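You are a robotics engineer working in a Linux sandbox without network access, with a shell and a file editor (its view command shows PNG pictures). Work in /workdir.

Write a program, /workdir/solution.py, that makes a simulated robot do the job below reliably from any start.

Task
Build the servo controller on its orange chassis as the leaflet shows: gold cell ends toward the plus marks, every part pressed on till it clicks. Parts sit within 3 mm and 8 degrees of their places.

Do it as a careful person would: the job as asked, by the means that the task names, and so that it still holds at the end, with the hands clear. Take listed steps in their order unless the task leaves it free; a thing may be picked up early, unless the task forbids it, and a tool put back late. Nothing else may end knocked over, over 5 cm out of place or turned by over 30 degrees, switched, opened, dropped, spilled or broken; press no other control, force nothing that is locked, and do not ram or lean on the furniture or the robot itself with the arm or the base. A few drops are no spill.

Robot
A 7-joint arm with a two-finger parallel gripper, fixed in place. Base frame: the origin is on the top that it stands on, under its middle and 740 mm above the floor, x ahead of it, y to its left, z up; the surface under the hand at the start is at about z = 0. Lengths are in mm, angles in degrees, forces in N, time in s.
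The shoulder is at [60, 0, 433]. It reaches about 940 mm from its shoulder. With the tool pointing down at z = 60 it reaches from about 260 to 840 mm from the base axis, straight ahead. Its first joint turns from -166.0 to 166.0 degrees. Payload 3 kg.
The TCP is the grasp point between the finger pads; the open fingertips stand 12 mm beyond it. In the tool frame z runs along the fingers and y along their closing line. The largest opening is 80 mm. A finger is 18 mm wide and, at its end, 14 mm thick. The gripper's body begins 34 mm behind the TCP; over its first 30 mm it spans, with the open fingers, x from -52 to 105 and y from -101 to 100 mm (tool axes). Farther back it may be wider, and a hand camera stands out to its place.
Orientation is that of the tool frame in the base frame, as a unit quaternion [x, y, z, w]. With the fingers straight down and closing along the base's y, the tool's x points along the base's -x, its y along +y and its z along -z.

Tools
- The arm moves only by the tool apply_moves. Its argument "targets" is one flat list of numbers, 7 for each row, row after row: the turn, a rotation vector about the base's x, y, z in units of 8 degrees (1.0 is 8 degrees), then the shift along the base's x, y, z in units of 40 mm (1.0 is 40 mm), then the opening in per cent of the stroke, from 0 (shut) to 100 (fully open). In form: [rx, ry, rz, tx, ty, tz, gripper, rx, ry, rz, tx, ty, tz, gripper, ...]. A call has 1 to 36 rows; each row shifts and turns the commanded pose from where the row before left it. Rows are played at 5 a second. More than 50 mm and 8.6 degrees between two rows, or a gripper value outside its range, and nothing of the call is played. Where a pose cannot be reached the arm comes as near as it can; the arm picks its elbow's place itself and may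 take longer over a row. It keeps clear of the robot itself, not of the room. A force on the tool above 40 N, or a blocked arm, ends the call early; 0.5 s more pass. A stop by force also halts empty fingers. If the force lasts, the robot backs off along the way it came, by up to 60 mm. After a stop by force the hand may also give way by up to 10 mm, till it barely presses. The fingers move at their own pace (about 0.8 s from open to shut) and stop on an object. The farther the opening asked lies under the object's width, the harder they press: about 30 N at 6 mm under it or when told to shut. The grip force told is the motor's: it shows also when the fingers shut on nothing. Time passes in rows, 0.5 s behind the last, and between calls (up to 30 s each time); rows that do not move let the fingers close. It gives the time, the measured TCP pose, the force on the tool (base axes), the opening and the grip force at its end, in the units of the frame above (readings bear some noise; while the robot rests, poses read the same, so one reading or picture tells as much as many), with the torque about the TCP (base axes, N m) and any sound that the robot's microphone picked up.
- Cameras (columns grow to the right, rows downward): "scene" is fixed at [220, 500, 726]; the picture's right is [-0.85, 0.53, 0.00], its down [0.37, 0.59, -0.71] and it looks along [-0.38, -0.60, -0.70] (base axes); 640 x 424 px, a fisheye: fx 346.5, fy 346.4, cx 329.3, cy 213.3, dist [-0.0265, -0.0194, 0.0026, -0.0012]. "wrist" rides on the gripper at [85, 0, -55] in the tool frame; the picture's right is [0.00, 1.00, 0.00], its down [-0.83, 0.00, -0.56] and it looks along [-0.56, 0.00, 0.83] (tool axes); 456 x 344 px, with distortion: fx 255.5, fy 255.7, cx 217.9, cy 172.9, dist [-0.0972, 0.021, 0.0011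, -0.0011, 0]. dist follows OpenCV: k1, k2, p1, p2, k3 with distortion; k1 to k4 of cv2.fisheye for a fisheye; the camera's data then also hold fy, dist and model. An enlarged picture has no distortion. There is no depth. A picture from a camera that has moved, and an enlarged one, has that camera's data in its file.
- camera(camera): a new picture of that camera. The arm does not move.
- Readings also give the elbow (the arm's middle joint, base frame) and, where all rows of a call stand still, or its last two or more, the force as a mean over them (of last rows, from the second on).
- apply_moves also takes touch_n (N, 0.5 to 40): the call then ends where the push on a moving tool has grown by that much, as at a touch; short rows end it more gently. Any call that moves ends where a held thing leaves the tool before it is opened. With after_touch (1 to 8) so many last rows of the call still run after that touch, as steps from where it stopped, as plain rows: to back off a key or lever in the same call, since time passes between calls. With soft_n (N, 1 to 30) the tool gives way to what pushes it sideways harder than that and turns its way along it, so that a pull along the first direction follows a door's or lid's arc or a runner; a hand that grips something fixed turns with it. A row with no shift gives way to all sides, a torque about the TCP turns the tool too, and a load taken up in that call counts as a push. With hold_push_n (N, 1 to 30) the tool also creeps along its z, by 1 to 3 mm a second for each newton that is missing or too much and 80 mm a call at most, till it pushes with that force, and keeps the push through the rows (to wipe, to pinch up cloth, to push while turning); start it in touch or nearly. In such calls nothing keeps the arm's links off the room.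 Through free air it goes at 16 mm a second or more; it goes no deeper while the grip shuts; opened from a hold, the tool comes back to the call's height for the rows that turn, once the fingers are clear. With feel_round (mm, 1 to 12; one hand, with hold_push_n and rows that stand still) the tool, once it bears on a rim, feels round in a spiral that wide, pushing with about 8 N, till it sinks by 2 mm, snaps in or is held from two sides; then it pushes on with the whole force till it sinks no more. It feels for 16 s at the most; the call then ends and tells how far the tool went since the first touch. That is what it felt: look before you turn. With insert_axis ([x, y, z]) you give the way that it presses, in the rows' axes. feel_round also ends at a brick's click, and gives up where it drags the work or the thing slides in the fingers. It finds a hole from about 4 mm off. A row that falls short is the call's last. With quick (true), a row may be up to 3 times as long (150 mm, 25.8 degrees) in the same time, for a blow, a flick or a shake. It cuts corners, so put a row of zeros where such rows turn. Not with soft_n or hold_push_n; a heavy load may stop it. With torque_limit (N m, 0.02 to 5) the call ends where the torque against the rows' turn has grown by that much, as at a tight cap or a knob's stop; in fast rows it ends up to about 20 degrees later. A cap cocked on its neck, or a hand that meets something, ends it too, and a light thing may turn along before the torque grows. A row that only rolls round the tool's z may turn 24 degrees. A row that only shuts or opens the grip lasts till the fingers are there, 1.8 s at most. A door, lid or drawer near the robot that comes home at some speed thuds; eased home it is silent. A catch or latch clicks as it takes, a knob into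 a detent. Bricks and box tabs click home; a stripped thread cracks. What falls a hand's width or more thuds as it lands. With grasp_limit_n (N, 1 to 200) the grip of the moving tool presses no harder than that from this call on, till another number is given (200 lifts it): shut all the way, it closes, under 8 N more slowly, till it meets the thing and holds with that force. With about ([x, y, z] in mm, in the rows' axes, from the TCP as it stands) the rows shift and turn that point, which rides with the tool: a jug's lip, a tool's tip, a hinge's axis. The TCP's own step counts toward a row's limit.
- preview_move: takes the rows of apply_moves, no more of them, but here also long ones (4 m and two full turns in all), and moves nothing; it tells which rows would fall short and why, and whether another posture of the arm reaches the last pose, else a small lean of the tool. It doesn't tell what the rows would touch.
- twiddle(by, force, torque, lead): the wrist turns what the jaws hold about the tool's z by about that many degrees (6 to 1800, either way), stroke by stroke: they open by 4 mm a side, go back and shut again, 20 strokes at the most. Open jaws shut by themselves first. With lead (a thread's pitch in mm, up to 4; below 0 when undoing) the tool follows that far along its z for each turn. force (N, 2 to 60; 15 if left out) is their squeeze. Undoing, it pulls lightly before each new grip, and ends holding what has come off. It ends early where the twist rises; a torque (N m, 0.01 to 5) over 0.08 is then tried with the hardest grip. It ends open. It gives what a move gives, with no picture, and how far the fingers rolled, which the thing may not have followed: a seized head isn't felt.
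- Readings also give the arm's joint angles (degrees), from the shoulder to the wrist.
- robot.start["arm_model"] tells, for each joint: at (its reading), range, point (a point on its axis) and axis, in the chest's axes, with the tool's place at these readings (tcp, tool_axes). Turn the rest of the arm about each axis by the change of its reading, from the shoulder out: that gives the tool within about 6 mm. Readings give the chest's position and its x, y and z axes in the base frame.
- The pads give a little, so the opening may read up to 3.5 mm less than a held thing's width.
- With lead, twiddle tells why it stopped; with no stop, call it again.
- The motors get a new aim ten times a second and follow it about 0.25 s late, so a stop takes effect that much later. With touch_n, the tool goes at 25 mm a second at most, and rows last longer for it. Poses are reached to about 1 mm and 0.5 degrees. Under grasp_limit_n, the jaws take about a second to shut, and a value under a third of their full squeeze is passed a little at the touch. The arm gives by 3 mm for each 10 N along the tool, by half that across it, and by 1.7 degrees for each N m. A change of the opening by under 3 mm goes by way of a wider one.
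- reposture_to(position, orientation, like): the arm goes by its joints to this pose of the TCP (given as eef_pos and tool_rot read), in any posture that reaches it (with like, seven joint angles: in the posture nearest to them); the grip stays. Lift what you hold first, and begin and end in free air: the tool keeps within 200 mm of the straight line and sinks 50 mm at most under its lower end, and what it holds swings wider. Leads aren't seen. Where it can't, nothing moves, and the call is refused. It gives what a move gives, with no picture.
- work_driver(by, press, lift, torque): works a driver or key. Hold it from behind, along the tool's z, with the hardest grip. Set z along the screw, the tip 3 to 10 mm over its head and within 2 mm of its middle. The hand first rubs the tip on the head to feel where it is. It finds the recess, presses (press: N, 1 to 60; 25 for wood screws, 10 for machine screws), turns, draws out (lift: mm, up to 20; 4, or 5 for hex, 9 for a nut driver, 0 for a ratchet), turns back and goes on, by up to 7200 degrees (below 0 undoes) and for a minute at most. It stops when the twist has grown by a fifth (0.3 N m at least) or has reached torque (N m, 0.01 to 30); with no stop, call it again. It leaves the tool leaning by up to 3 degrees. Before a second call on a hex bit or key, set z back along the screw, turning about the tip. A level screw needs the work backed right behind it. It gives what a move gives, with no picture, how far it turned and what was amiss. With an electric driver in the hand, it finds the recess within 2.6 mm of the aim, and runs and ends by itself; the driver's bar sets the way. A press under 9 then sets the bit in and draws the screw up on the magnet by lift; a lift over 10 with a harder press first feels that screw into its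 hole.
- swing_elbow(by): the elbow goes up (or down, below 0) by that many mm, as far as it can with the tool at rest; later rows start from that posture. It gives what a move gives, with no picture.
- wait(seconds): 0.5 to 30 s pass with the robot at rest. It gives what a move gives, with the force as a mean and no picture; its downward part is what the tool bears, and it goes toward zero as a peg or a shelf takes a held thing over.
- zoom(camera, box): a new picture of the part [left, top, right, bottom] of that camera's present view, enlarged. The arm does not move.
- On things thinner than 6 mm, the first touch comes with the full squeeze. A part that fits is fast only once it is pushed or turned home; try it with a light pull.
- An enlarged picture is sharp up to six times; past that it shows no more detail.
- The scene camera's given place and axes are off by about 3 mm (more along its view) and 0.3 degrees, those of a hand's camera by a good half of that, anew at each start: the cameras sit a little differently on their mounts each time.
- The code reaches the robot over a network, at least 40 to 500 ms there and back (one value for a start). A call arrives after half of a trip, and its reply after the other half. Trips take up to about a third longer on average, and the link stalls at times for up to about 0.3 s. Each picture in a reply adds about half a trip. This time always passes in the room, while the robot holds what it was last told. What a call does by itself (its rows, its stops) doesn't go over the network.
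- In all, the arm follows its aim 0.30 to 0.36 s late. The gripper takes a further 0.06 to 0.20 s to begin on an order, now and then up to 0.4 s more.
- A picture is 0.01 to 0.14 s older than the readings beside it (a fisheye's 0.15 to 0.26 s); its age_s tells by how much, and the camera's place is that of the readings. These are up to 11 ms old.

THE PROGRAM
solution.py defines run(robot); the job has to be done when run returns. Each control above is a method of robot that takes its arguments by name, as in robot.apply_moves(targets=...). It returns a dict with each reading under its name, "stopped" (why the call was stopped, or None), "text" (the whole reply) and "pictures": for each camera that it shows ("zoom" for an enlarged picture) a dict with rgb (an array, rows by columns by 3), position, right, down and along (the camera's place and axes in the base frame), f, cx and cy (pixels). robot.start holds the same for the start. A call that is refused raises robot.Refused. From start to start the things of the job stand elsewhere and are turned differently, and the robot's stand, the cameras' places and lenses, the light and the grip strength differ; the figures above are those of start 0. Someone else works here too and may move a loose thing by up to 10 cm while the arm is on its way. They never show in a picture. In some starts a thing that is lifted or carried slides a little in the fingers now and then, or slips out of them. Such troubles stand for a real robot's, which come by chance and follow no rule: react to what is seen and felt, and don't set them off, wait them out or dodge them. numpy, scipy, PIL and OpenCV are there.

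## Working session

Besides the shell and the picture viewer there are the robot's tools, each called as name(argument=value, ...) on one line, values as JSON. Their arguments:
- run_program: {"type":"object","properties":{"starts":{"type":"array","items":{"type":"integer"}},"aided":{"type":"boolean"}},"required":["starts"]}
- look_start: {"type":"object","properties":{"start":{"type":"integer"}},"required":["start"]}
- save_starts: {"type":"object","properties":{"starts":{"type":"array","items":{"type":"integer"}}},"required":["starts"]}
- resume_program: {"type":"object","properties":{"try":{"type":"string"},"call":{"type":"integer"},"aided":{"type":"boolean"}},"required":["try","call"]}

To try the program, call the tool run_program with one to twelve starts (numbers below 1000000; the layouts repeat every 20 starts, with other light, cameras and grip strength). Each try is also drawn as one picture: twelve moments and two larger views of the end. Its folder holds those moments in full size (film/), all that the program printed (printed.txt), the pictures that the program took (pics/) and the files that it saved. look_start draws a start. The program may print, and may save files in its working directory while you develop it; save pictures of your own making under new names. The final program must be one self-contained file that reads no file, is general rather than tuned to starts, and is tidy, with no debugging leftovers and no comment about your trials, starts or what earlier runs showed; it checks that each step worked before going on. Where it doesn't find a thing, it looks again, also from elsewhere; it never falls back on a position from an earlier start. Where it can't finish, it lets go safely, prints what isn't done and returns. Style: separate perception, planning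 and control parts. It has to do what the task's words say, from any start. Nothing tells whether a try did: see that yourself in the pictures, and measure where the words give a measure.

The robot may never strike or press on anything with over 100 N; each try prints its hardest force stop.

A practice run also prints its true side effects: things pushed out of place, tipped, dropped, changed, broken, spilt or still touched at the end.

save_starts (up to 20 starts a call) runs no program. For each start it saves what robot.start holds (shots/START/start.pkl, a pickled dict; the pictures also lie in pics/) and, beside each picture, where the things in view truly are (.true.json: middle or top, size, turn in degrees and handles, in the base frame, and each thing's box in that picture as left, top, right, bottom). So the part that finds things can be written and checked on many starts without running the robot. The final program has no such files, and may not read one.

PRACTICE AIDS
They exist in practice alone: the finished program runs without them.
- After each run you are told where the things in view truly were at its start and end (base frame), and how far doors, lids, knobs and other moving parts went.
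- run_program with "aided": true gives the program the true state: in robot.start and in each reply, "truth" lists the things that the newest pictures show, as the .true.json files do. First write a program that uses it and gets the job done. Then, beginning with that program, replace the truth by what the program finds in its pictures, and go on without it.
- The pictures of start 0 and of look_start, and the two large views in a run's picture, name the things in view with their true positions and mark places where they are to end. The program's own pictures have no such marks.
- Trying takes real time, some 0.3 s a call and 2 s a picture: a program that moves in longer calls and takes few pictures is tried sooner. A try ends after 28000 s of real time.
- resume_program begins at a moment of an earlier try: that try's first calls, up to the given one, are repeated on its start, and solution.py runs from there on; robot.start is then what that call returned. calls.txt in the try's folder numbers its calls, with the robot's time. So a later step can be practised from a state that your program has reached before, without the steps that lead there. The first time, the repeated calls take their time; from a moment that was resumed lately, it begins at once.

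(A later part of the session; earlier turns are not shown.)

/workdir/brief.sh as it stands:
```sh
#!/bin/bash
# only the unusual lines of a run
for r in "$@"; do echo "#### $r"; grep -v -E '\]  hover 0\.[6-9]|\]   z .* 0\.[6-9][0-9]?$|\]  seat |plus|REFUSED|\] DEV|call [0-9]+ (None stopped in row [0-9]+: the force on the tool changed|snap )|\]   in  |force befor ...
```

run_program(starts=[75,88,90,91,92,93], aided=true)

```text
start 75: the program ran to its end; ended at 1551 s after 963 calls; force stops 0; side effects: none; picture: runs/045_start75/film.png
truly, at the start (base frame, mm): main board middle [370.0, 118.0, 26.0], turned 67.0 degrees; display module middle [387.0, -33.0, 9.0], turned -68.0 degrees; driver module middle [232.0, 161.0, 11.0], turned -45.0 degrees; relay middle [168.0, 11.0, 11.0], turned 24.0 degrees; fuse middle [433.0, -234.0, 10.0], turned -85.0 degrees; terminal block middle [287.0, 26.0, 10.0], turned -12.0 degrees; buzzer middle [396.0, -107.0, 9.0], turned -52.0 degrees; lithium cell middle [351.0, -313.0, 9.0], turned 40.0 degrees; lithium cell middle [99.0, -240.0, 13.0], turned 90.0 degrees; controller hood middle [360.0, -516.0, 29.0], turned 20.0 degrees; knob middle [156.0, -462.0, 9.0], turned 7.0 degrees; servo controller leaflet middle [589.0, -160.0, 133.0], turned -90.0 degrees; cell rest middle [75.0, -240.0, 7.0], turned -90.0 degrees
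truly, at the end (base frame, mm): main board middle [294.0, -150.0, 50.0], turned -90.0 degrees; driver module middle [294.0, -121.0, 44.0], turned 90.0 degrees; relay middle [294.0, -147.0, 45.0], turned 90.0 degrees; fuse middle [294.0, -169.0, 44.0], turned -90.0 degrees; terminal block middle [294.0, -191.0, 44.0], turned -90.0 degrees; controller hood middle [270.0, -150.0, 52.0], turned -90.0 degrees; knob middle [294.0, -217.0, 75.0], turned -57.0 degrees; cell rest middle [75.0, -240.0, 7.0], turned -90.0 degrees; servo controller leaflet middle [589.0, -160.0, 133.0], turned -90.0 degrees
truly, parts that move: lower arm link turns from -20 (shut) to 40 (open) degrees: 25 at the start, 25 to 25 on the way, 25 at the end; forearm link turns from -30 (shut) to 45 (open) degrees: 25 at the start, 25 to 25 on the way, 25 at the end; arm turret turns from -135 (shut) to 45 (open) degrees: -90 at the start, -90 to -90 on the way, -90 at the end
Trouble with the main board: the arm was stopped on its way.
The main board is no longer in the fingers.
Trouble with the main board: the arm was stopped on its way.
The main board is no longer in the fingers.
Trouble with the hood: the arm was stopped: the held thing left the tool; the commanded pose is now the measured one.
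The hood is no longer in the fingers.
Trouble with the hood: the arm was stopped: the held thing left the tool; the commanded pose is now the measured one.
The hood is no longer in the fingers.
The servo controller is built.

start 88: the program ran to its end; ended at 1184 s after 822 calls; force stops 0; side effects: none; picture: runs/045_start88/film.png
truly, at the start (base frame, mm): main board middle [400.0, 363.0, 26.0], turned -99.0 degrees; display module middle [368.0, 211.0, 9.0], turned 99.0 degrees; driver module middle [248.0, 417.0, 11.0], turned -125.0 degrees; relay middle [90.0, 366.0, 11.0], turned -115.0 degrees; fuse middle [526.0, 439.0, 10.0], turned -13.0 degrees; terminal block middle [413.0, 239.0, 10.0], turned 88.0 degrees; buzzer middle [166.0, 435.0, 9.0], turned -29.0 degrees; lithium cell middle [283.0, -28.0, 9.0], turned -82.0 degrees; lithium cell middle [188.0, -142.0, 9.0], turned 74.0 degrees; controller hood middle [428.0, -140.0, 29.0], turned 172.0 degrees; knob middle [442.0, 34.0, 9.0], turned -48.0 degrees; thumb nut middle [200.0, 565.0, 7.0], turned -90.0 degrees; index pin middle [195.0, 635.0, 33.0], turned -90.0 degrees; joint servo middle [282.0, 580.0, 16.0], turned 96.0 degrees; pin stand middle [195.0, 635.0, 11.0], turned -90.0 degrees; joint servo middle [278.0, 645.0, 16.0], turned -84.0 degrees
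truly, at the end (base frame, mm): main board middle [294.0, 150.0, 49.0], turned -90.0 degrees; display module middle [294.0, 210.0, 42.0], turned 90.0 degrees; driver module middle [294.0, 179.0, 43.0], turned -90.0 degrees; relay middle [294.0, 153.0, 44.0], turned -91.0 degrees; fuse middle [294.0, 131.0, 43.0], turned 90.0 degrees; terminal block middle [294.0, 109.0, 43.0], turned 90.0 degrees; controller hood middle [270.0, 150.0, 52.0], turned -90.0 degrees; knob middle [294.0, 83.0, 74.0], turned -120.0 degrees; cell rest middle [195.0, -30.0, 7.0], turned -90.0 degrees; servo controller leaflet middle [587.0, 170.0, 133.0], turned -92.0 degrees
truly, parts that move: forearm link turns from -30 (shut) to 45 (open) degrees: 25 at the start, 25 to 25 on the way, 25 at the end
The buzzer is not where it was.
Trouble with the buzzer: the arm was stopped: the held thing left the tool; the commanded pose is now the measured one.
The buzzer is no longer in the fingers.
The servo controller is built.

start 90: the program ran to its end; ended at 1066 s after 777 calls; force stops 0; side effects: none; picture: runs/045_start90/film.png
truly, at the start (base frame, mm): main board middle [214.0, 331.0, 26.0], turned 165.0 degrees; display module middle [424.0, 202.0, 9.0], turned -79.0 degrees; driver module middle [365.0, -16.0, 11.0], turned -76.0 degrees; relay middle [344.0, 231.0, 11.0], turned -50.0 degrees; fuse middle [237.0, 196.0, 10.0], turned -13.0 degrees; terminal block middle [405.0, 47.0, 10.0], turned -168.0 degrees; buzzer middle [433.0, 90.0, 9.0], turned 89.0 degrees; lithium cell middle [408.0, -81.0, 9.0], turned 171.0 degrees; controller hood middle [373.0, -251.0, 29.0], turned 63.0 degrees; cell rest middle [195.0, -130.0, 7.0], turned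 -90.0 degrees; servo controller leaflet middle [586.0, 50.0, 133.0], turned -90.0 degrees
truly, at the end (base frame, mm): main board middle [294.0, 50.0, 49.0], turned -90.0 degrees; display module middle [294.0, 110.0, 42.0], turned -90.0 degrees; driver module middle [294.0, 79.0, 43.0], turned -90.0 degrees; relay middle [294.0, 53.0, 44.0], turned -90.0 degrees; fuse middle [294.0, 31.0, 43.0], turned 90.0 degrees; terminal block middle [294.0, 9.0, 43.0], turned -89.0 degrees; controller hood middle [270.0, 50.0, 52.0], turned -90.0 degrees; knob middle [294.0, -17.0, 74.0], turned 89.0 degrees; cell rest middle [195.0, -130.0, 7.0], turned -90.0 degrees; servo controller leaflet middle [586.0, 50.0, 133.0], turned -90.0 degrees
truly, parts that move: lower arm link turns from -20 (shut) to 40 (open) degrees: 25 at the start, 25 to 25 on the way, 25 at the end; arm turret turns from -135 (shut) to 45 (open) degrees: -90 at the start, -90 to -90 on the way, -90 at the end
The relay is not where it was.
The servo controller is built.

start 91: the program ran to its end; ended at 1577 s after 879 calls; force stops 0; side effects: none; picture: runs/045_start91/film.png
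truly, at the start (base frame, mm): main board middle [412.0, -173.0, 26.0], turned 59.0 degrees; display module middle [695.0, 46.0, 9.0], turned 14.0 degrees; driver module middle [394.0, 220.0, 11.0], turned -88.0 degrees; relay middle [321.0, 222.0, 11.0], turned 20.0 degrees; fuse middle [569.0, 1.0, 10.0], turned 75.0 degrees; terminal block middle [478.0, 134.0, 10.0], turned 6.0 degrees; buzzer middle [507.0, 94.0, 9.0], turned 105.0 degrees; lithium cell middle [98.0, -255.0, 9.0], turned 118.0 degrees; lithium cell middle [281.0, -145.0, 9.0], turned -129.0 degrees; controller hood middle [209.0, -363.0, 29.0], turned -142.0 degrees; thumb nut middle [612.0, 329.0, 7.0], turned -135.0 degrees; joint servo middle [680.0, 281.0, 16.0], turned 51.0 degrees; index pin middle [658.0, 382.0, 33.0], turned -135.0 degrees; pin stand middle [658.0, 382.0, 11.0], turned -135.0 degrees; joint servo middle [723.0, 330.0, 16.0], turned -129.0 degrees; counterweight middle [771.0, 254.0, 7.0], turned -135.0 degrees
truly, at the end (base frame, mm): main board middle [385.0, -31.0, 49.0], turned -135.0 degrees; display module middle [427.0, 11.0, 42.0], turned 45.0 degrees; driver module middle [405.0, -11.0, 43.0], turned -135.0 degrees; relay middle [387.0, -29.0, 44.0], turned 45.0 degrees; fuse middle [371.0, -45.0, 43.0], turned 45.0 degrees; terminal block middle [356.0, -60.0, 43.0], turned 45.0 degrees; controller hood middle [368.0, -14.0, 52.0], turned -135.0 degrees; knob middle [337.0, -79.0, 74.0], turned 121.0 degrees; cell rest middle [187.0, -88.0, 7.0], turned -135.0 degrees; servo controller leaflet middle [591.0, -238.0, 133.0], turned -135.0 degrees
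Trouble with the main board: the fingers met something.
Trouble with the second cell: the arm was stopped on its way.
The servo controller is built.

start 92: the program ran to its end; ended at 1029 s after 726 calls; force stops 1, the hardest at 40 N; side effects: none; picture: runs/045_start92/film.png
truly, at the start (base frame, mm): main board middle [628.0, 77.0, 26.0], turned 152.0 degrees; display module middle [349.0, 164.0, 9.0], turned -82.0 degrees; driver module middle [284.0, 65.0, 11.0], turned -29.0 degrees; relay middle [490.0, -66.0, 11.0], turned 170.0 degrees; fuse middle [449.0, -6.0, 10.0], turned -55.0 degrees; terminal block middle [542.0, -76.0, 10.0], turned -158.0 degrees; buzzer middle [441.0, 55.0, 9.0], turned 161.0 degrees; lithium cell middle [-41.0, -156.0, 9.0], turned -53.0 degrees; lithium cell middle [46.0, -215.0, 9.0], turned -177.0 degrees; controller hood middle [146.0, -420.0, 29.0], turned 110.0 degrees; knob middle [-5.0, -294.0, 9.0], turned 99.0 degrees; thumb nut middle [541.0, 258.0, 7.0], turned -135.0 degrees; joint servo middle [610.0, 211.0, 16.0], turned 51.0 degrees; index pin middle [587.0, 311.0, 33.0], turned -135.0 degrees; pin stand middle [587.0, 311.0, 11.0], turned -135.0 degrees; joint servo middle [653.0, 259.0, 16.0], turned -129.0 degrees
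truly, at the end (base frame, mm): main board middle [314.0, -102.0, 49.0], turned -135.0 degrees; display module middle [356.0, -59.0, 42.0], turned -135.0 degrees; driver module middle [334.0, -81.0, 43.0], turned -135.0 degrees; relay middle [316.0, -100.0, 44.0], turned 44.0 degrees; fuse middle [301.0, -115.0, 43.0], turned -135.0 degrees; terminal block middle [285.0, -131.0, 43.0], turned 45.0 degrees; controller hood middle [297.0, -85.0, 52.0], turned -135.0 degrees; knob middle [267.0, -149.0, 74.0], turned 15.0 degrees; cell rest middle [117.0, -159.0, 7.0], turned -135.0 degrees; servo controller leaflet middle [520.0, -308.0, 133.0], turned -135.0 degrees
The servo controller is built.

start 93: the program ran to its end; ended at 1193 s after 756 calls; force stops 0; side effects: none; picture: runs/045_start93/film.png
truly, at the start (base frame, mm): main board middle [410.0, 362.0, 26.0], turned -104.0 degrees; display module middle [313.0, 414.0, 9.0], turned 41.0 degrees; driver module middle [361.0, 180.0, 11.0], turned 172.0 degrees; relay middle [231.0, 325.0, 11.0], turned -140.0 degrees; fuse middle [40.0, 319.0, 10.0], turned 98.0 degrees; terminal block middle [117.0, 302.0, 10.0], turned -169.0 degrees; buzzer middle [289.0, 465.0, 9.0], turned 53.0 degrees; lithium cell middle [450.0, 81.0, 9.0], turned -103.0 degrees; lithium cell middle [397.0, 112.0, 9.0], turned -87.0 degrees; controller hood middle [356.0, -136.0, 29.0], turned -96.0 degrees; knob middle [243.0, -106.0, 9.0], turned 39.0 degrees; servo controller leaflet middle [592.0, 109.0, 133.0], turned -92.0 degrees; cell rest middle [195.0, -30.0, 7.0], turned -90.0 degrees
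truly, at the end (base frame, mm): main board middle [294.0, 150.0, 49.0], turned -90.0 degrees; display module middle [294.0, 210.0, 42.0], turned 90.0 degrees; driver module middle [294.0, 179.0, 43.0], turned -90.0 degrees; relay middle [294.0, 153.0, 44.0], turned -90.0 degrees; fuse middle [294.0, 131.0, 43.0], turned 90.0 degrees; terminal block middle [294.0, 109.0, 43.0], turned 90.0 degrees; controller hood middle [270.0, 150.0, 52.0], turned -90.0 degrees; knob middle [294.0, 83.0, 74.0], turned -57.0 degrees; cell rest middle [195.0, -30.0, 7.0], turned -90.0 degrees; servo controller leaflet middle [592.0, 109.0, 133.0], turned -92.0 degrees
Trouble with the first cell: the arm was stopped: the held thing left the tool; the commanded pose is now the measured one.
The first cell is no longer in the fingers.
Trouble with the first cell: the arm was stopped: the held thing left the tool; the commanded pose is now the measured one.
The first cell is no longer in the fingers.
The servo controller is built.
```

```bash
cd /workdir; grep -v -E 'seek |plus|found|REFUSED' runs/045_start75/log.txt | cut -c1-190 | awk '/== display/{p=1} /== hood/{p=0} !p || /pop|==|CHECK|press/'
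```

```text
[10] DEV [  58.8   14.7  -54.   168.   118.2  -11.5 -203. ] [  56.4   12.6  -50.6  170.3  108.9  -12.7 -192.8]
[14] chassis [ 270.  -150.1    0.1] -90.04410467126237 [ 1.  -0.3 -0. ] [ 0.1 -0.2  0.1] 8 [0.83, 0.79, 0.84, 0.77, 0.85, 0.72, 0.86, 0.77]
[56] == main board  cpu 11 call 83
[58]  hover 0.78 33 71 [ 22.  25.   9. 158.  50.  -5.  94.] T[-0.6 -0.8  0.4] yaw 0.2 tilt 0
[60]   z [0.  0.  0.1] 0.78
[62]   shut 55.1 [ 0.2 -0.4  0. ] [0.  0.6 0. ] [-0.  -0.   0.1] 0.71 T[ 0.1  0.  -0.4] yaw -0.1 tilt 0 in tool [ 0.8  0.  13.8] 0.0
[62]     call 101 None stopped in row 3: the held thing left the tool; the commanded pose is now the measured one [ 0.  -0.4 -0.2]
[62]     short [ 0.4 -0.4 -0.1] [ 0.  -0.4 -0.2]
[62] PRINT Trouble with the main board: the arm was stopped on its way.
[62] PRINT The main board is no longer in the fingers.
[63] TRUTH [('main board', array([-268.1,  101.8,   25.9]), 0)]
[72]   inspect 0.74 [372.1 118.3  27.4] tilt 3 T[-0.1 -0.3 -1.4] yaw 0.3 tilt 0 cpu 25
[74]  hover 0.78 34 71 [  40.   35.  -31.  141. -113.  -19. -117.] T[-0.1 -0.3  0.4] yaw 0.3 tilt 0
[76]   z [-0.1  0.  -0. ] 0.78
[78]   shut 55.2 [ 0.4 -0.8 -0.1] [0.3 0.4 0. ] [-0.  -0.1 -0. ] 0.71 T[ 0.5 -0.2 -0.4] yaw 0.2 tilt 0 in tool [ 0.8  0.  13.6] 0.0
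[78] DEV [ -23.5   23.9  -23.8  154.  -112.1  -10.1  -23. ] [ -22.5   23.3  -25.7  156.4 -102.9  -10.1  -33.5]
[78]  seat 11 [ -22.   23.  -26.  156. -103.  -10.  -34.] centred by [0. 0. 0.]
[78]   touch [-0.2 -0.  -9.1] [-1.4  0.4 -6.1]
[78]     call 156 snap stopped in row 1: the held thing left the tool; the commanded pose is now the measured one [-1.6  0.1  0.7]
[78]     short [ 0.  -0.5 -0.4] [-1.6  0.1  0.7]
[78] PRINT Trouble with the main board: the arm was stopped on its way.
[78]     call 157 pop None [-0.2  0.2 -0.7]
[78] PRINT The main board is no longer in the fingers.
[78]     call 158 thud None [ 0.  -0.1 -0.2]
[79] TRUTH [('main board', array([-0.1, 24. , 49.9]), 0)]
[88]   inspect 0.74 [ 293.4 -149.8   51.3] tilt 2 T[ 0.6 -0.2 -1.3] yaw -0.1 tilt 0 cpu 42
[90]  hover 0.72 77 68 [-40.  25.  17. 147. 142. -12. 102.] T[ 0.6 -0.2 -1.3] yaw -0.1 tilt 0
[92]   z [-0.1 -0.7 -1.1] 0.64
[94]   shut 55.2 [-0.2 -0.6  0. ] [-0.  -0.1 -0. ] [-0.   0.   0.1] 0.58 T[-0.4 -0.4  0.2] yaw -0.1 tilt 0 in tool [-0.6 -0.  16. ] -0.0
[94]  park at [  44. -400.] lean 0
[94]     call 202 None stopped in row 10: the force on the tool changed by as much as was asked; the commanded pose now lie [0.5 0.4 0.6]
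[96]  hover 0.61 15 71 [-45.  36. -33. 144.  74.  19.  94.] T[0.  0.  0.5] yaw -0.1 tilt 0
[98]   z [-0.2  0.   0.7] 0.67
[100]   shut 55.0 [ 0.  -0.3  0.3] [-0.1 -0.1  0. ] [ 0. -0.  0.] 0.62 T[-0.5  0.4 -0.4] yaw -0.0 tilt 0 in tool [-0.2  0.  14.3] -0.0
[100]  seat 10 [-38.  25.  16. 148. 138. -10. 108.] centred by [ 0. -0.  0.]
[100]   in    [ 0.6  0.1 -2.6] [ 0.2 -0.   0.9]
[100]     call 254 snap None [0.1 0.9 5.1]
[100]    force before/after 2.1 [0.1 0.9 5.1] z 8.0
[100]   press main board [0.1 0.1 1. ] [0.1 0.9 5.1] 1
[100] == display module  cpu 63 call 255
[106]   press display module [ 0.  -0.1  0.8] [-0.4 -0.1  0.5] 1
[106] == driver module  cpu 65 call 302
[118]   press driver module [ 0.2 -0.6  0.1] [-0.  -0.   1.6] 1
[118] == relay  cpu 72 call 378
[130]   press relay [0.1 0.1 1.1] [0.  0.1 0.5] 1
[130] == fuse  cpu 106 call 451
[142]   press fuse [-0.8 -0.2  0.9] [-0.3  0.   0.8] 1
[142] == terminal block  cpu 112 call 522
[148]   press terminal block [-0.3 -0.   0.7] [0.2 0.2 1.2] 1
[148] == buzzer  cpu 113 call 610
[154]   press buzzer [-0.6  0.4  0.8] [-0.1  0.1  0.6] 1
[154] == first cell  cpu 115 call 655
[160]   press first cell [-0.7 -0.2  0.6] [-0.4 -0.6  5.4] 1
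[160] == second cell  cpu 116 call 706
[166]   press second cell [-0.1 -0.5  0. ] [0.1 0.2 5.2] 1
[166] == hood  cpu 118 call 756
[168] CHECK (0.  0.1 0.4) (0.  0.1 0.6) ( 0.   0.1 -0.5) (0.  0.1 0.4) (0.1 0.1 0.4) (0.1 0.4 0.2) ( 0.   0.  -0.1) ( 0.  -0.1 -0.1) ( 0.1 -0.1 -0.1)
[170]  hover 0.86 35 29 [-62.  38.   2. 114.  -2.  29. 102.] T[-0.1  0.9 -0.1] yaw 0.3 tilt 0
[172]   z [0.1 0.  0.2] 0.86
[174]   shut 13.7 [ 0.2 -0.6  0.2] [-1.2 -0.2  0. ] [ 0.1  0.  -0.1] 0.7 T[1.4 0.2 0.1] yaw 0.0 tilt 0 in tool [-1.3 -5.  55. ] -0.0
[174]     call 777 None the held thing left the tool; the commanded pose is now the measured one [ 0.1 -0.2 -0.1]
[174] PRINT Trouble with the hood: the arm was stopped: the held thing left the tool; the commanded pose is now the measured one.
[174] PRINT The hood is no longer in the fingers.
[175] TRUTH []
[184]   inspect 0.93 [ 444.2 -502.3   29.8] tilt 0 T[-0.2  0.3 -0.8] yaw -0.3 tilt 0 cpu 129
[186]  hover 0.92 24 29 [-25.  47. -29. 104.  35.  39. -73.] T[-0.2  0.3 -0.1] yaw -0.3 tilt 0
[188]   z [0.1 0.  0.1] 0.89
[190]   shut 13.7 [-0.   0.2  0. ] [ 0.3 -0.1 -0. ] [-0.1  0.  -0. ] 0.77 T[0.3 0.  0.1] yaw -0.5 tilt 0 in tool [-0.4  5.  54.5] 180.0
[190]     call 813 None the held thing left the tool; the commanded pose is now the measured one [-0.1 -1.  -0.5]
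[190] PRINT Trouble with the hood: the arm was stopped: the held thing left the tool; the commanded pose is now the measured one.
[190] PRINT The hood is no longer in the fingers.
[191] TRUTH []
[200]   inspect 0.89 [ 482.4 -454.4   30.4] tilt 0 T[ 0.6 -0.6 -1.4] yaw -0.2 tilt 0 cpu 142
[202]  hover 0.83 17 59 [ -44.   40.   -4.  110.    5.   31. -139.] T[-63.4 -15.6  -0.1] yaw 1.8 tilt 0
[204]  hover 0.92 22 29 [-38.  38. -14. 116.  18.  29. -20.] T[-0.4  0.4 -0.1] yaw 0.3 tilt 0
[206]   z [-0.1 -0.   0.1] 0.88
[208]   shut 13.6 [ 0.2 -0.5  0. ] [-0.1  0.1  0. ] [ 0.1 -0.1  0. ] 0.78 T[0.5 0.2 0.1] yaw 0.2 tilt 0 in tool [ 0.4  5.  54.4] -180.0
[208]  seat 14 [-67.  18.  44. 156. 128. -16. -63.] centred by [ 0. -0.  0.]
[208]   in    [-0.1  0.4 -2.5] [-0.   0.2  0.9]
[208]     call 891 snap None [-0.   0.1  1.4]
[208]    force before/after 3.1 [-0.   0.1  1.4] z 7.4
[208]   press hood [0.  0.8 0.4] [-0.   0.1  1.4] 1
[208] == knob  cpu 148 call 892
[210]  hover 0.97 17 33 [ -59.   33.  -14.  136.   50.   16. -112.] T[-0.9  0.5  0.5] yaw -0.0 tilt 0
[212]   z [-0.3  0.1  0.4] 0.93
[214]   shut 16.5 [-0.1 -0.3 -0.5] [ 0.6 -0.1 -0. ] [-0.1  0.  -0. ] 0.94 T[ 1.4  0.1 -0.6] yaw -0.0 tilt 0 in tool [-0.5 -0.  16.6] 179.9
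[214]  seat 9 [-68.  22.  38. 148. 124. -19. -90.] centred by [0. 0. 0.]
[214]   in    [-1.  -0.1 -6.8] [-1.8  0.  -0.7]
[214]     call 925 pop None [-0.  -0.5 -0. ]
[214]     call 935 snap None [-0.3 -0.9  1.9]
[214]    force before/after 1.4 [-0.3 -0.9  1.9] z 8.1
[214]   press knob [-0.  -0.3  1.1] [-0.3 -0.9  1.9] 1
[214]   press hood [0.  0.6 0.2] [ 0.4  3.9 10.7] 0
[214]   press knob [-0.1 -0.3  0.6] [-0.1 -0.9  6.2] 0
[214] PRINT The servo controller is built.
```

```bash
cd /workdir; grep -n -B8 -A8 -E "force on the tool (is|was|above|rose|exceed)|40 N|short" runs/045_start92/log.txt | cut -c1-200 | head -60; echo; N=40 ./brief.sh 045_start91
```

```text
116-[147] == hood  cpu 49 call 623
117-[149] CHECK ( 0.  -0.1  0.3) (-0.5  0.5  0.5) (-0.5  0.4 -0.6) (-0.1 -0.3  0.3) (0.5 0.3 0.3) (0.3 0.  0.1) (-0.4  0.2 -0.2) (-0.3  0.4 -0.2) ( 0.3 -0.1 -0.2)
118-[151]  hover 0.91 26 29 [-62.  22. -12. 148.  22.  12. -23.] T[-0.3 -0.  -0.2] yaw 0.4 tilt 0
119-[153]   z [-0.   0.1  0.4] 0.87
120-[155]   shut 14.0 [0.3 0.3 0.5] [-0.4 -0.1  0. ] [-0.   0.1 -0.1] 0.77 T[-0.1 -0.2  0.2] yaw 0.4 tilt 0 in tool [-0.3 -5.  55.1] -0.0
121-[155] REFUSED 70 [-79.3  22.2  14.7 144.   79.1  -8.3 -79.8] [ -95.3   23.6   40.   137.1  147.1  -28.3 -146. ] it found no way there; nothing moved 14.0
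122-[155]  seat 15 [ -50.   18.   44.  157.  128.  -16. -181.] centred by [0. 0. 0.]
123-[155]   in    [ 0.2  0.2 -3. ] [0.1 0.  1.3]
124:[155]     call 678 snap stopped in row 3: the force on the tool passed its limit at 40 N (the readings are from after the st [1.  1.9 8. ]
125:[155]     short [ 0.3 -0.7  0.8] [1.  1.9 8. ]
126-[155]   press hood [ 0.3 -0.7  0.3] [1.  1.9 8. ] 1
127-[155] == knob  cpu 50 call 679
128-[157]  hover 0.92 14 33 [ -46.   32.  -35.  155.   97.   18. -179.] T[1.  1.2 0.4] yaw -0.0 tilt 0
129-[159]   z [-0.3 -0.1  0.5] 0.91
130-[161]   shut 17.4 [-0.4  0.5 -0.3] [ 0.1 -0.4  0. ] [-0. -0.  0.] 0.92 T[-0.2  0.4 -0.4] yaw -0.0 tilt 0 in tool [-0.5  0.  15.7] 179.8
131-[161]  seat 9 [-52.  16.  24. 152. 154. -15. -93.] centred by [ 0. -0.  0.]
132-[161]   in    [-0.2  0.7 -6.6] [-0.6 -3.4 -1. ]
133-[161]     call 721 snap None [ 0.1 -0.1  0.2]

#### 045_start91
main@67 
[42]     short [-0.8  4.2 -0.5] [ 0.2  0.4 -0.3]
[42]     short [ 0.  -4.2  1.4] [0.  0.6 0.8]
[42] PRINT Trouble with the main board: the fingers met something.
[54]   shut 55.6 [ 0.4 -0.6 -0.5] [-0.3  0.1  0. ] [-0. -0.  0.] 0.58 T[-0.5 -0.5 -0.7] yaw 0.3 tilt 0 in tool [-0.3  0.  13.5] 0.0
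display@147 t driver@220 relay@266 t t fuse@322 terminal@369 t t t t buzzer@434 first@478 second@555 
[114]     short [1.8 2.3 3.3] [ 0.6 -0.2  0.7]
[114] PRINT Trouble with the second cell: the arm was stopped on its way.
[120]     call 619 pop None [ 0.1 -0.5 -0.2]
[120]   press main board [ 0.1 -0.   1.2] [ 0.7 -2.5  8.9] 0
[120]   press display module [-0.  -0.1  1. ] [-0.7 -0.1  5.9] 0
[120]   press driver module [-0.3  0.6  0.6] [-3.2  1.9 10.6] 0
[120]   press relay [-0.7  0.4  1.2] [-0.9  0.5  6.4] 0
[120]   press fuse [-0.2  0.5  1.3] [-0.2  0.4  6.2] 0
[120]   press terminal block [0.2 0.4 0.9] [0.5 2.5 6.7] 0
[120]   press buzzer [ 0.5 -0.4  1.4] [-0.3  1.2  9.9] 0
[120]   press first cell [-0.5  0.7 -0.7] [-3.9  2.1 13.3] 0
[120]   press main board [-0.6  0.8  1.2] [-2.2 -0.4  9.3] 0
hood@780 knob@836 
[140] PRINT The servo controller is built.
```

```bash
cd /workdir; sed -n '905,945p' runs/045_start75/calls.txt | awk '{printf "%s:%s:%s ", $1,$2,substr($4,1,3)}'; echo; echo; grep -n -A16 "== second cell" runs/045_start91/log.txt | cut -c1-200; sed -n '598,622p' runs/045_start91/calls.txt | awk '{printf "%s:%s:%s ", $1,$2,substr($4,1,3)}'; echo; for f in runs/04*/log.txt; do grep -H -B2 -A2 -E "call [0-9]+ [a-z, ]*pop" $f | cut -c6-150; done | head -90
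```

```text
905:1456.3:cam 906:1456.7:zoo 907:1458.2:app 908:1459.6:app 909:1461.6:rep 910:1463.5:rep 911:1466.7:app 912:1468.1:app 913:1469.6:app 914:1471.0:app 915:1472.5:app 916:1473.9:app 917:1475.4:app 918:1476.8:app 919:1478.3:app 920:1479.8:app 921:1481.3:app 922:1482.7:app 923:1484.2:app 924:1485.6:app 925:1487.3:app 926:1488.8:app 927:1490.2:app 928:1491.7:app 929:1493.6:rep 930:1496.3:app 931:1499.5:app 932:1501.0:app 933:1502.5:app 934:1503.9:app 935:1505.4:app 936:1506.8:app 937:1508.9:app 938:1510.4:rep 939:1513.1:app 940:1516.4:app 941:1517.9:app 942:1519.3:app 943:1520.8:app 944:1522.2:app 945:1523.7:app 

117:[108] == second cell  cpu 49 call 555
118-[110]  hover 0.87 25 80 [-48.  24. -13. 159. 111.   6. -19.] T[0.3 0.3 0.2] yaw 0.0 tilt 0
119-[112]   z [-0.1 -0.   0. ] 0.91
120-[114]   shut 64.2 [0.5 1.1 0.3] [-0.3 -0.  -0. ] [ 0.   0.  -0.1] 0.69 T[ 0.1 -0.1 -0.2] yaw -0.0 tilt 0 in tool [-1.2 -0.1 22.3] -90.0
121-[114]  seat 6 [-14.  19.  24. 158. 118.  -9. -64.] centred by [ 0.  -0.7  0. ]
122-[114]   in    [ 0.8 -0.1 -6.9] [-0.2  0.5  0.3]
123-[114]     call 594 None stopped in row 10: the force on the tool changed by as much as was asked; the commanded pose now lie [ 0.7 -1.4 -0.8]
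124-[114]     call 603 snap None [2.  0.6 5.2]
125-[114]    force before/after 6.3 [2.  0.6 5.2] z 8.0
126-[114]   press second cell [0.9 1.1 1. ] [2.  0.6 5.2] 1
127-[114]     short [1.8 2.3 3.3] [ 0.6 -0.2  0.7]
128-[114] PRINT Trouble with the second cell: the arm was stopped on its way.
129-[116]  hover 0.83 83 36 [-10.  21.  17. 154. 133.  -8.   7.] T[-0.3  0.1  0.2] yaw 0.1 tilt 1
130-[118]   z [1.4 1.5 2.3] 0.87
131-[120]   shut 16.6 [0.2 1.1 0.1] [1.6 1.6 0. ] [ 0. -0.  0.] 0.67 T[-4.9  0.4  2. ] yaw -0.4 tilt 0 in tool [ 1.2  0.1 18.5] 180.0
132-[120]     call 619 pop None [ 0.1 -0.5 -0.2]
133-[120]  park at [284.  151.9] lean 0
598:1046.5:app 599:1048.1:app 600:1049.7:app 601:1051.3:app 602:1053.0:app 603:1054.6:app 604:1056.2:app 605:1058.6:app 606:1085.0:rep 607:1086.9:app 608:1087.2:cam 609:1087.8:zoo 610:1090.7:app 611:1091.1:cam 612:1091.7:zoo 613:1093.6:app 614:1095.6:app 615:1099.0:app 616:1100.9:app 617:1101.2:cam 618:1101.8:zoo 619:1103.8:app 620:1105.5:app 621:1108.5:rep 622:1112.0:app 
041_start62/log.txt-[60]    force before/after 0.8 [0.3 1.1 0.3] z 0.4
041_start62/log.txt-[60]   in    [-0.7 -0.  -2.9] [-1.1 -0.3 -0.3]
041_start62/log.txt:[60]     call 162 pop None [0.2 0.3 0.1]
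041_start62/log.txt-[60]     call 172 snap None [-0.3 -0.3  2.9]
041_start62/log.txt-[60]    force before/after 0.1 [-0.3 -0.3  2.9] z 8.2
041_start62/log.txt-[60]   press main board [-0.3  0.4  1.2] [-0.3 -0.3  2.9] 1
041_start62/log.txt:[60]     call 185 pop None [-0.5 -0.5 12.5]
041_start62/log.txt-[60]   press display module [ 0.5 -0.2  0.7] [-0.5 -1.  16.4] 0
041_start62/log.txt-[60]     call 194 snap None [ 0.2 -0.4  0.2]
041_start62/log.txt-[60]    force before/after 0.1 [ 0.2 -0.4  0.2] z 8.2
041_start62/log.txt-[60]   press main board [-0.2 -0.2  1.2] [ 0.2 -0.4  0.2] 1
041_start62/log.txt:[60]     call 207 pop None [-0.6 -0.3 12.4]
041_start62/log.txt-[60]   press display module [0.1 0.4 0.8] [-0.5 -0.6 15.9] 0
041_start62/log.txt-[60]     call 218 snap None [-0.3 -0.2  3.9]
041_start62/log.txt-[60]    force before/after 0.5 [-0.3 -0.2  3.9] z 8.1
041_start62/log.txt-[60]   press main board [ 0.2 -0.3  1.1] [-0.3 -0.2  3.9] 1
041_start62/log.txt:[60]     call 231 pop None [-0.3 -0.5 12. ]
041_start62/log.txt-[60]   press display module [0.1 0.5 0.9] [-0.2 -0.8 16. ] 0
041_start62/log.txt-[60] == driver module  cpu 13 call 233

041_start62/log.txt-[66]    force before/after 0.2 [-0.5 -0.3  1.7] z 8.1
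041_start62/log.txt-[66]   press main board [-0.4  0.2  1.1] [-0.5 -0.3  1.7] 1
041_start62/log.txt:[66]     call 301 pop None [-0.3 -0.9 12. ]
041_start62/log.txt-[66]   press display module [-0.2  0.1  0.7] [-0.3 -1.3 15.9] 0
041_start62/log.txt-[66]     call 311 snap None [-1.4 -0.8  3.2]
041_start62/log.txt-[66]    force before/after 0.2 [-1.4 -0.8  3.2] z 8.1
041_start62/log.txt-[66]   press main board [0.2 0.1 1.1] [-1.4 -0.8  3.2] 1
041_start62/log.txt:[66]     call 324 pop None [ 0.  -1.1 12.4]
041_start62/log.txt-[66]   press display module [-0.   0.1  0.8] [-0.6 -1.  15.7] 0
041_start62/log.txt-[66]     call 334 snap None [-1.3 -1.   3.6]
041_start62/log.txt-[66]    force before/after 0.3 [-1.3 -1.   3.6] z 8.0
041_start62/log.txt-[66]   press main board [ 0.1 -0.1  1. ] [-1.3 -1.   3.6] 1
041_start62/log.txt:[66]     call 347 pop None [-0.5 -0.9 12.2]
041_start62/log.txt-[66]   press display module [ 0.4 -0.1  0.7] [-0.6 -0.6 15.8] 0
041_start62/log.txt-[68]  hover 0.84 9 37 [  8.  29.  25. 150. -71.  12.  25.] T[ 0.  -1.   0.6] yaw -0.2 tilt 0

041_start62/log.txt-[87]   in    [-0.2  0.4 -3.6] [-0.8 -0.1  0. ]
041_start62/log.txt-[87]   press main board [ 0.3 -0.2  0.9] [-1.  -0.9 15.3] 0
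041_start62/log.txt:[87]     call 445 pop None [ 1.  -2.6  9.5]
041_start62/log.txt-[87]   press display module [-0.  -0.   0.7] [-0.4 -1.  15.5] 0
041_start62/log.txt-[87]     call 456 snap None [ 0.  -0.1  0.2]

041_start62/log.txt-[87]    force before/after 0.1 [-0.  -0.8  1.6] z 8.0
041_start62/log.txt-[87]   press main board [-0.1  0.1  1. ] [-0.  -0.8  1.6] 1
041_start62/log.txt:[87]     call 477 pop None [-0.  -0.5  9.5]
041_start62/log.txt-[87]   press display module [0.4 0.3 0.8] [-0.4 -1.  15.7] 0
041_start62/log.txt-[87]   press driver module [0.4 0.1 0.2] [-0.3 -0.6 15.8] 0

041_start62/log.txt-[87]    force before/after 0.1 [-0.2 -0.2  2.7] z 8.0
041_start62/log.txt-[87]   press main board [-0.1 -0.2  1. ] [-0.2 -0.2  2.7] 1
041_start62/log.txt:[87]     call 516 pop None [-0.3 -0.4 12.3]
041_start62/log.txt-[87]   press display module [-0.1  0.5  0.7] [-0.6 -0.6 16. ] 0
041_start62/log.txt-[87]   press driver module [ 0.3 -0.   0.2] [-0.8 -1.5 16.3] 0

041_start62/log.txt-[93]    force before/after -0.2 [-0.3 -0.8  0.9] z 8.0
041_start62/log.txt-[93]   press main board [0.1 0.1 1. ] [-0.3 -0.8  0.9] 1
041_start62/log.txt:[93]     call 577 pop None [ 0.1 -0.8 12.9]
041_start62/log.txt-[93]   press display module [0.5 0.2 0.7] [-1.1  1.2 16.1] 0
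041_start62/log.txt-[93]   press driver module [0.2 0.4 0.1] [-1.   0.8 16.2] 0

041_start62/log.txt-[93]    force before/after 0.3 [-0.6 -0.2  1.4] z 8.1
041_start62/log.txt-[93]   press main board [ 0.2 -0.   1.1] [-0.6 -0.2  1.4] 1
041_start62/log.txt:[93]     call 615 pop None [-0.7 -1.1 12.5]
041_start62/log.txt-[93]   press display module [ 0.6 -0.   0.7] [-0.8 -1.1 15.9] 0
041_start62/log.txt-[93]   press driver module [0.3 0.4 0.2] [-0.5 -1.2 16.1] 0

041_start62/log.txt-[93]    force before/after 0.5 [-0.2 -0.5  0.8] z 8.0
041_start62/log.txt-[93]   press main board [ 0.1 -0.3  1. ] [-0.2 -0.5  0.8] 1
041_start62/log.txt:[93]     call 652 pop None [-0.5 -0.5 12.3]
041_start62/log.txt-[93]   press display module [0.1 0.5 0.6] [-0.6 -1.1 15.9] 0
041_start62/log.txt-[93]   press driver module [0.2 0.6 0.3] [-0.8 -0.6 15.9] 0

041_start62/log.txt-[99]   in    [ 0.2 -0.3 -5.5] [ 0.4 -0.4 -3.4]
041_start62/log.txt-[99]   press main board [0.3 0.4 0.9] [-1.2 -0.1 15.5] 0
041_start62/log.txt:[99]     call 732 pop None [ 0.1 -2.1  9.3]
041_start62/log.txt-[99]   press display module [ 0.6 -0.   0.8] [-0.4 -0.9 16.1] 0
041_start62/log.txt-[99]   press driver module [0.2 0.4 0.3] [-0.7 -0.8 15.9] 0

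041_start62/log.txt-[99]    force before/after 0.1 [-0.2 -0.9  2.8] z 8.2
041_start62/log.txt-[99]   press main board [ 0.2 -0.1  1.2] [-0.2 -0.9  2.8] 1
041_start62/log.txt:[99]     call 779 pop None [-0.4 -0.6 12.8]
041_start62/log.txt-[99]   press display module [-0.   0.4  0.7] [-0.3 -1.1 16.1] 0
041_start62/log.txt-[99]   press driver module [0.7 0.2 0.4] [-0.2 -0.5 16.1] 0

041_start62/log.txt-[99]    force before/after -0.4 [-0.5 -0.9  2.8] z 8.1
041_start62/log.txt-[99]   press main board [0.1 0.1 1.1] [-0.5 -0.9  2.8] 1
041_start62/log.txt:[99]     call 831 pop None [-0.4 -0.7 12.2]
041_start62/log.txt-[99]   press display module [0.9 0.2 0.6] [-0.2 -1.1 15.9] 0
041_start62/log.txt-[99]   press driver module [ 0.6 -0.2  0.5] [-0.7 -0.9 15.8] 0
```

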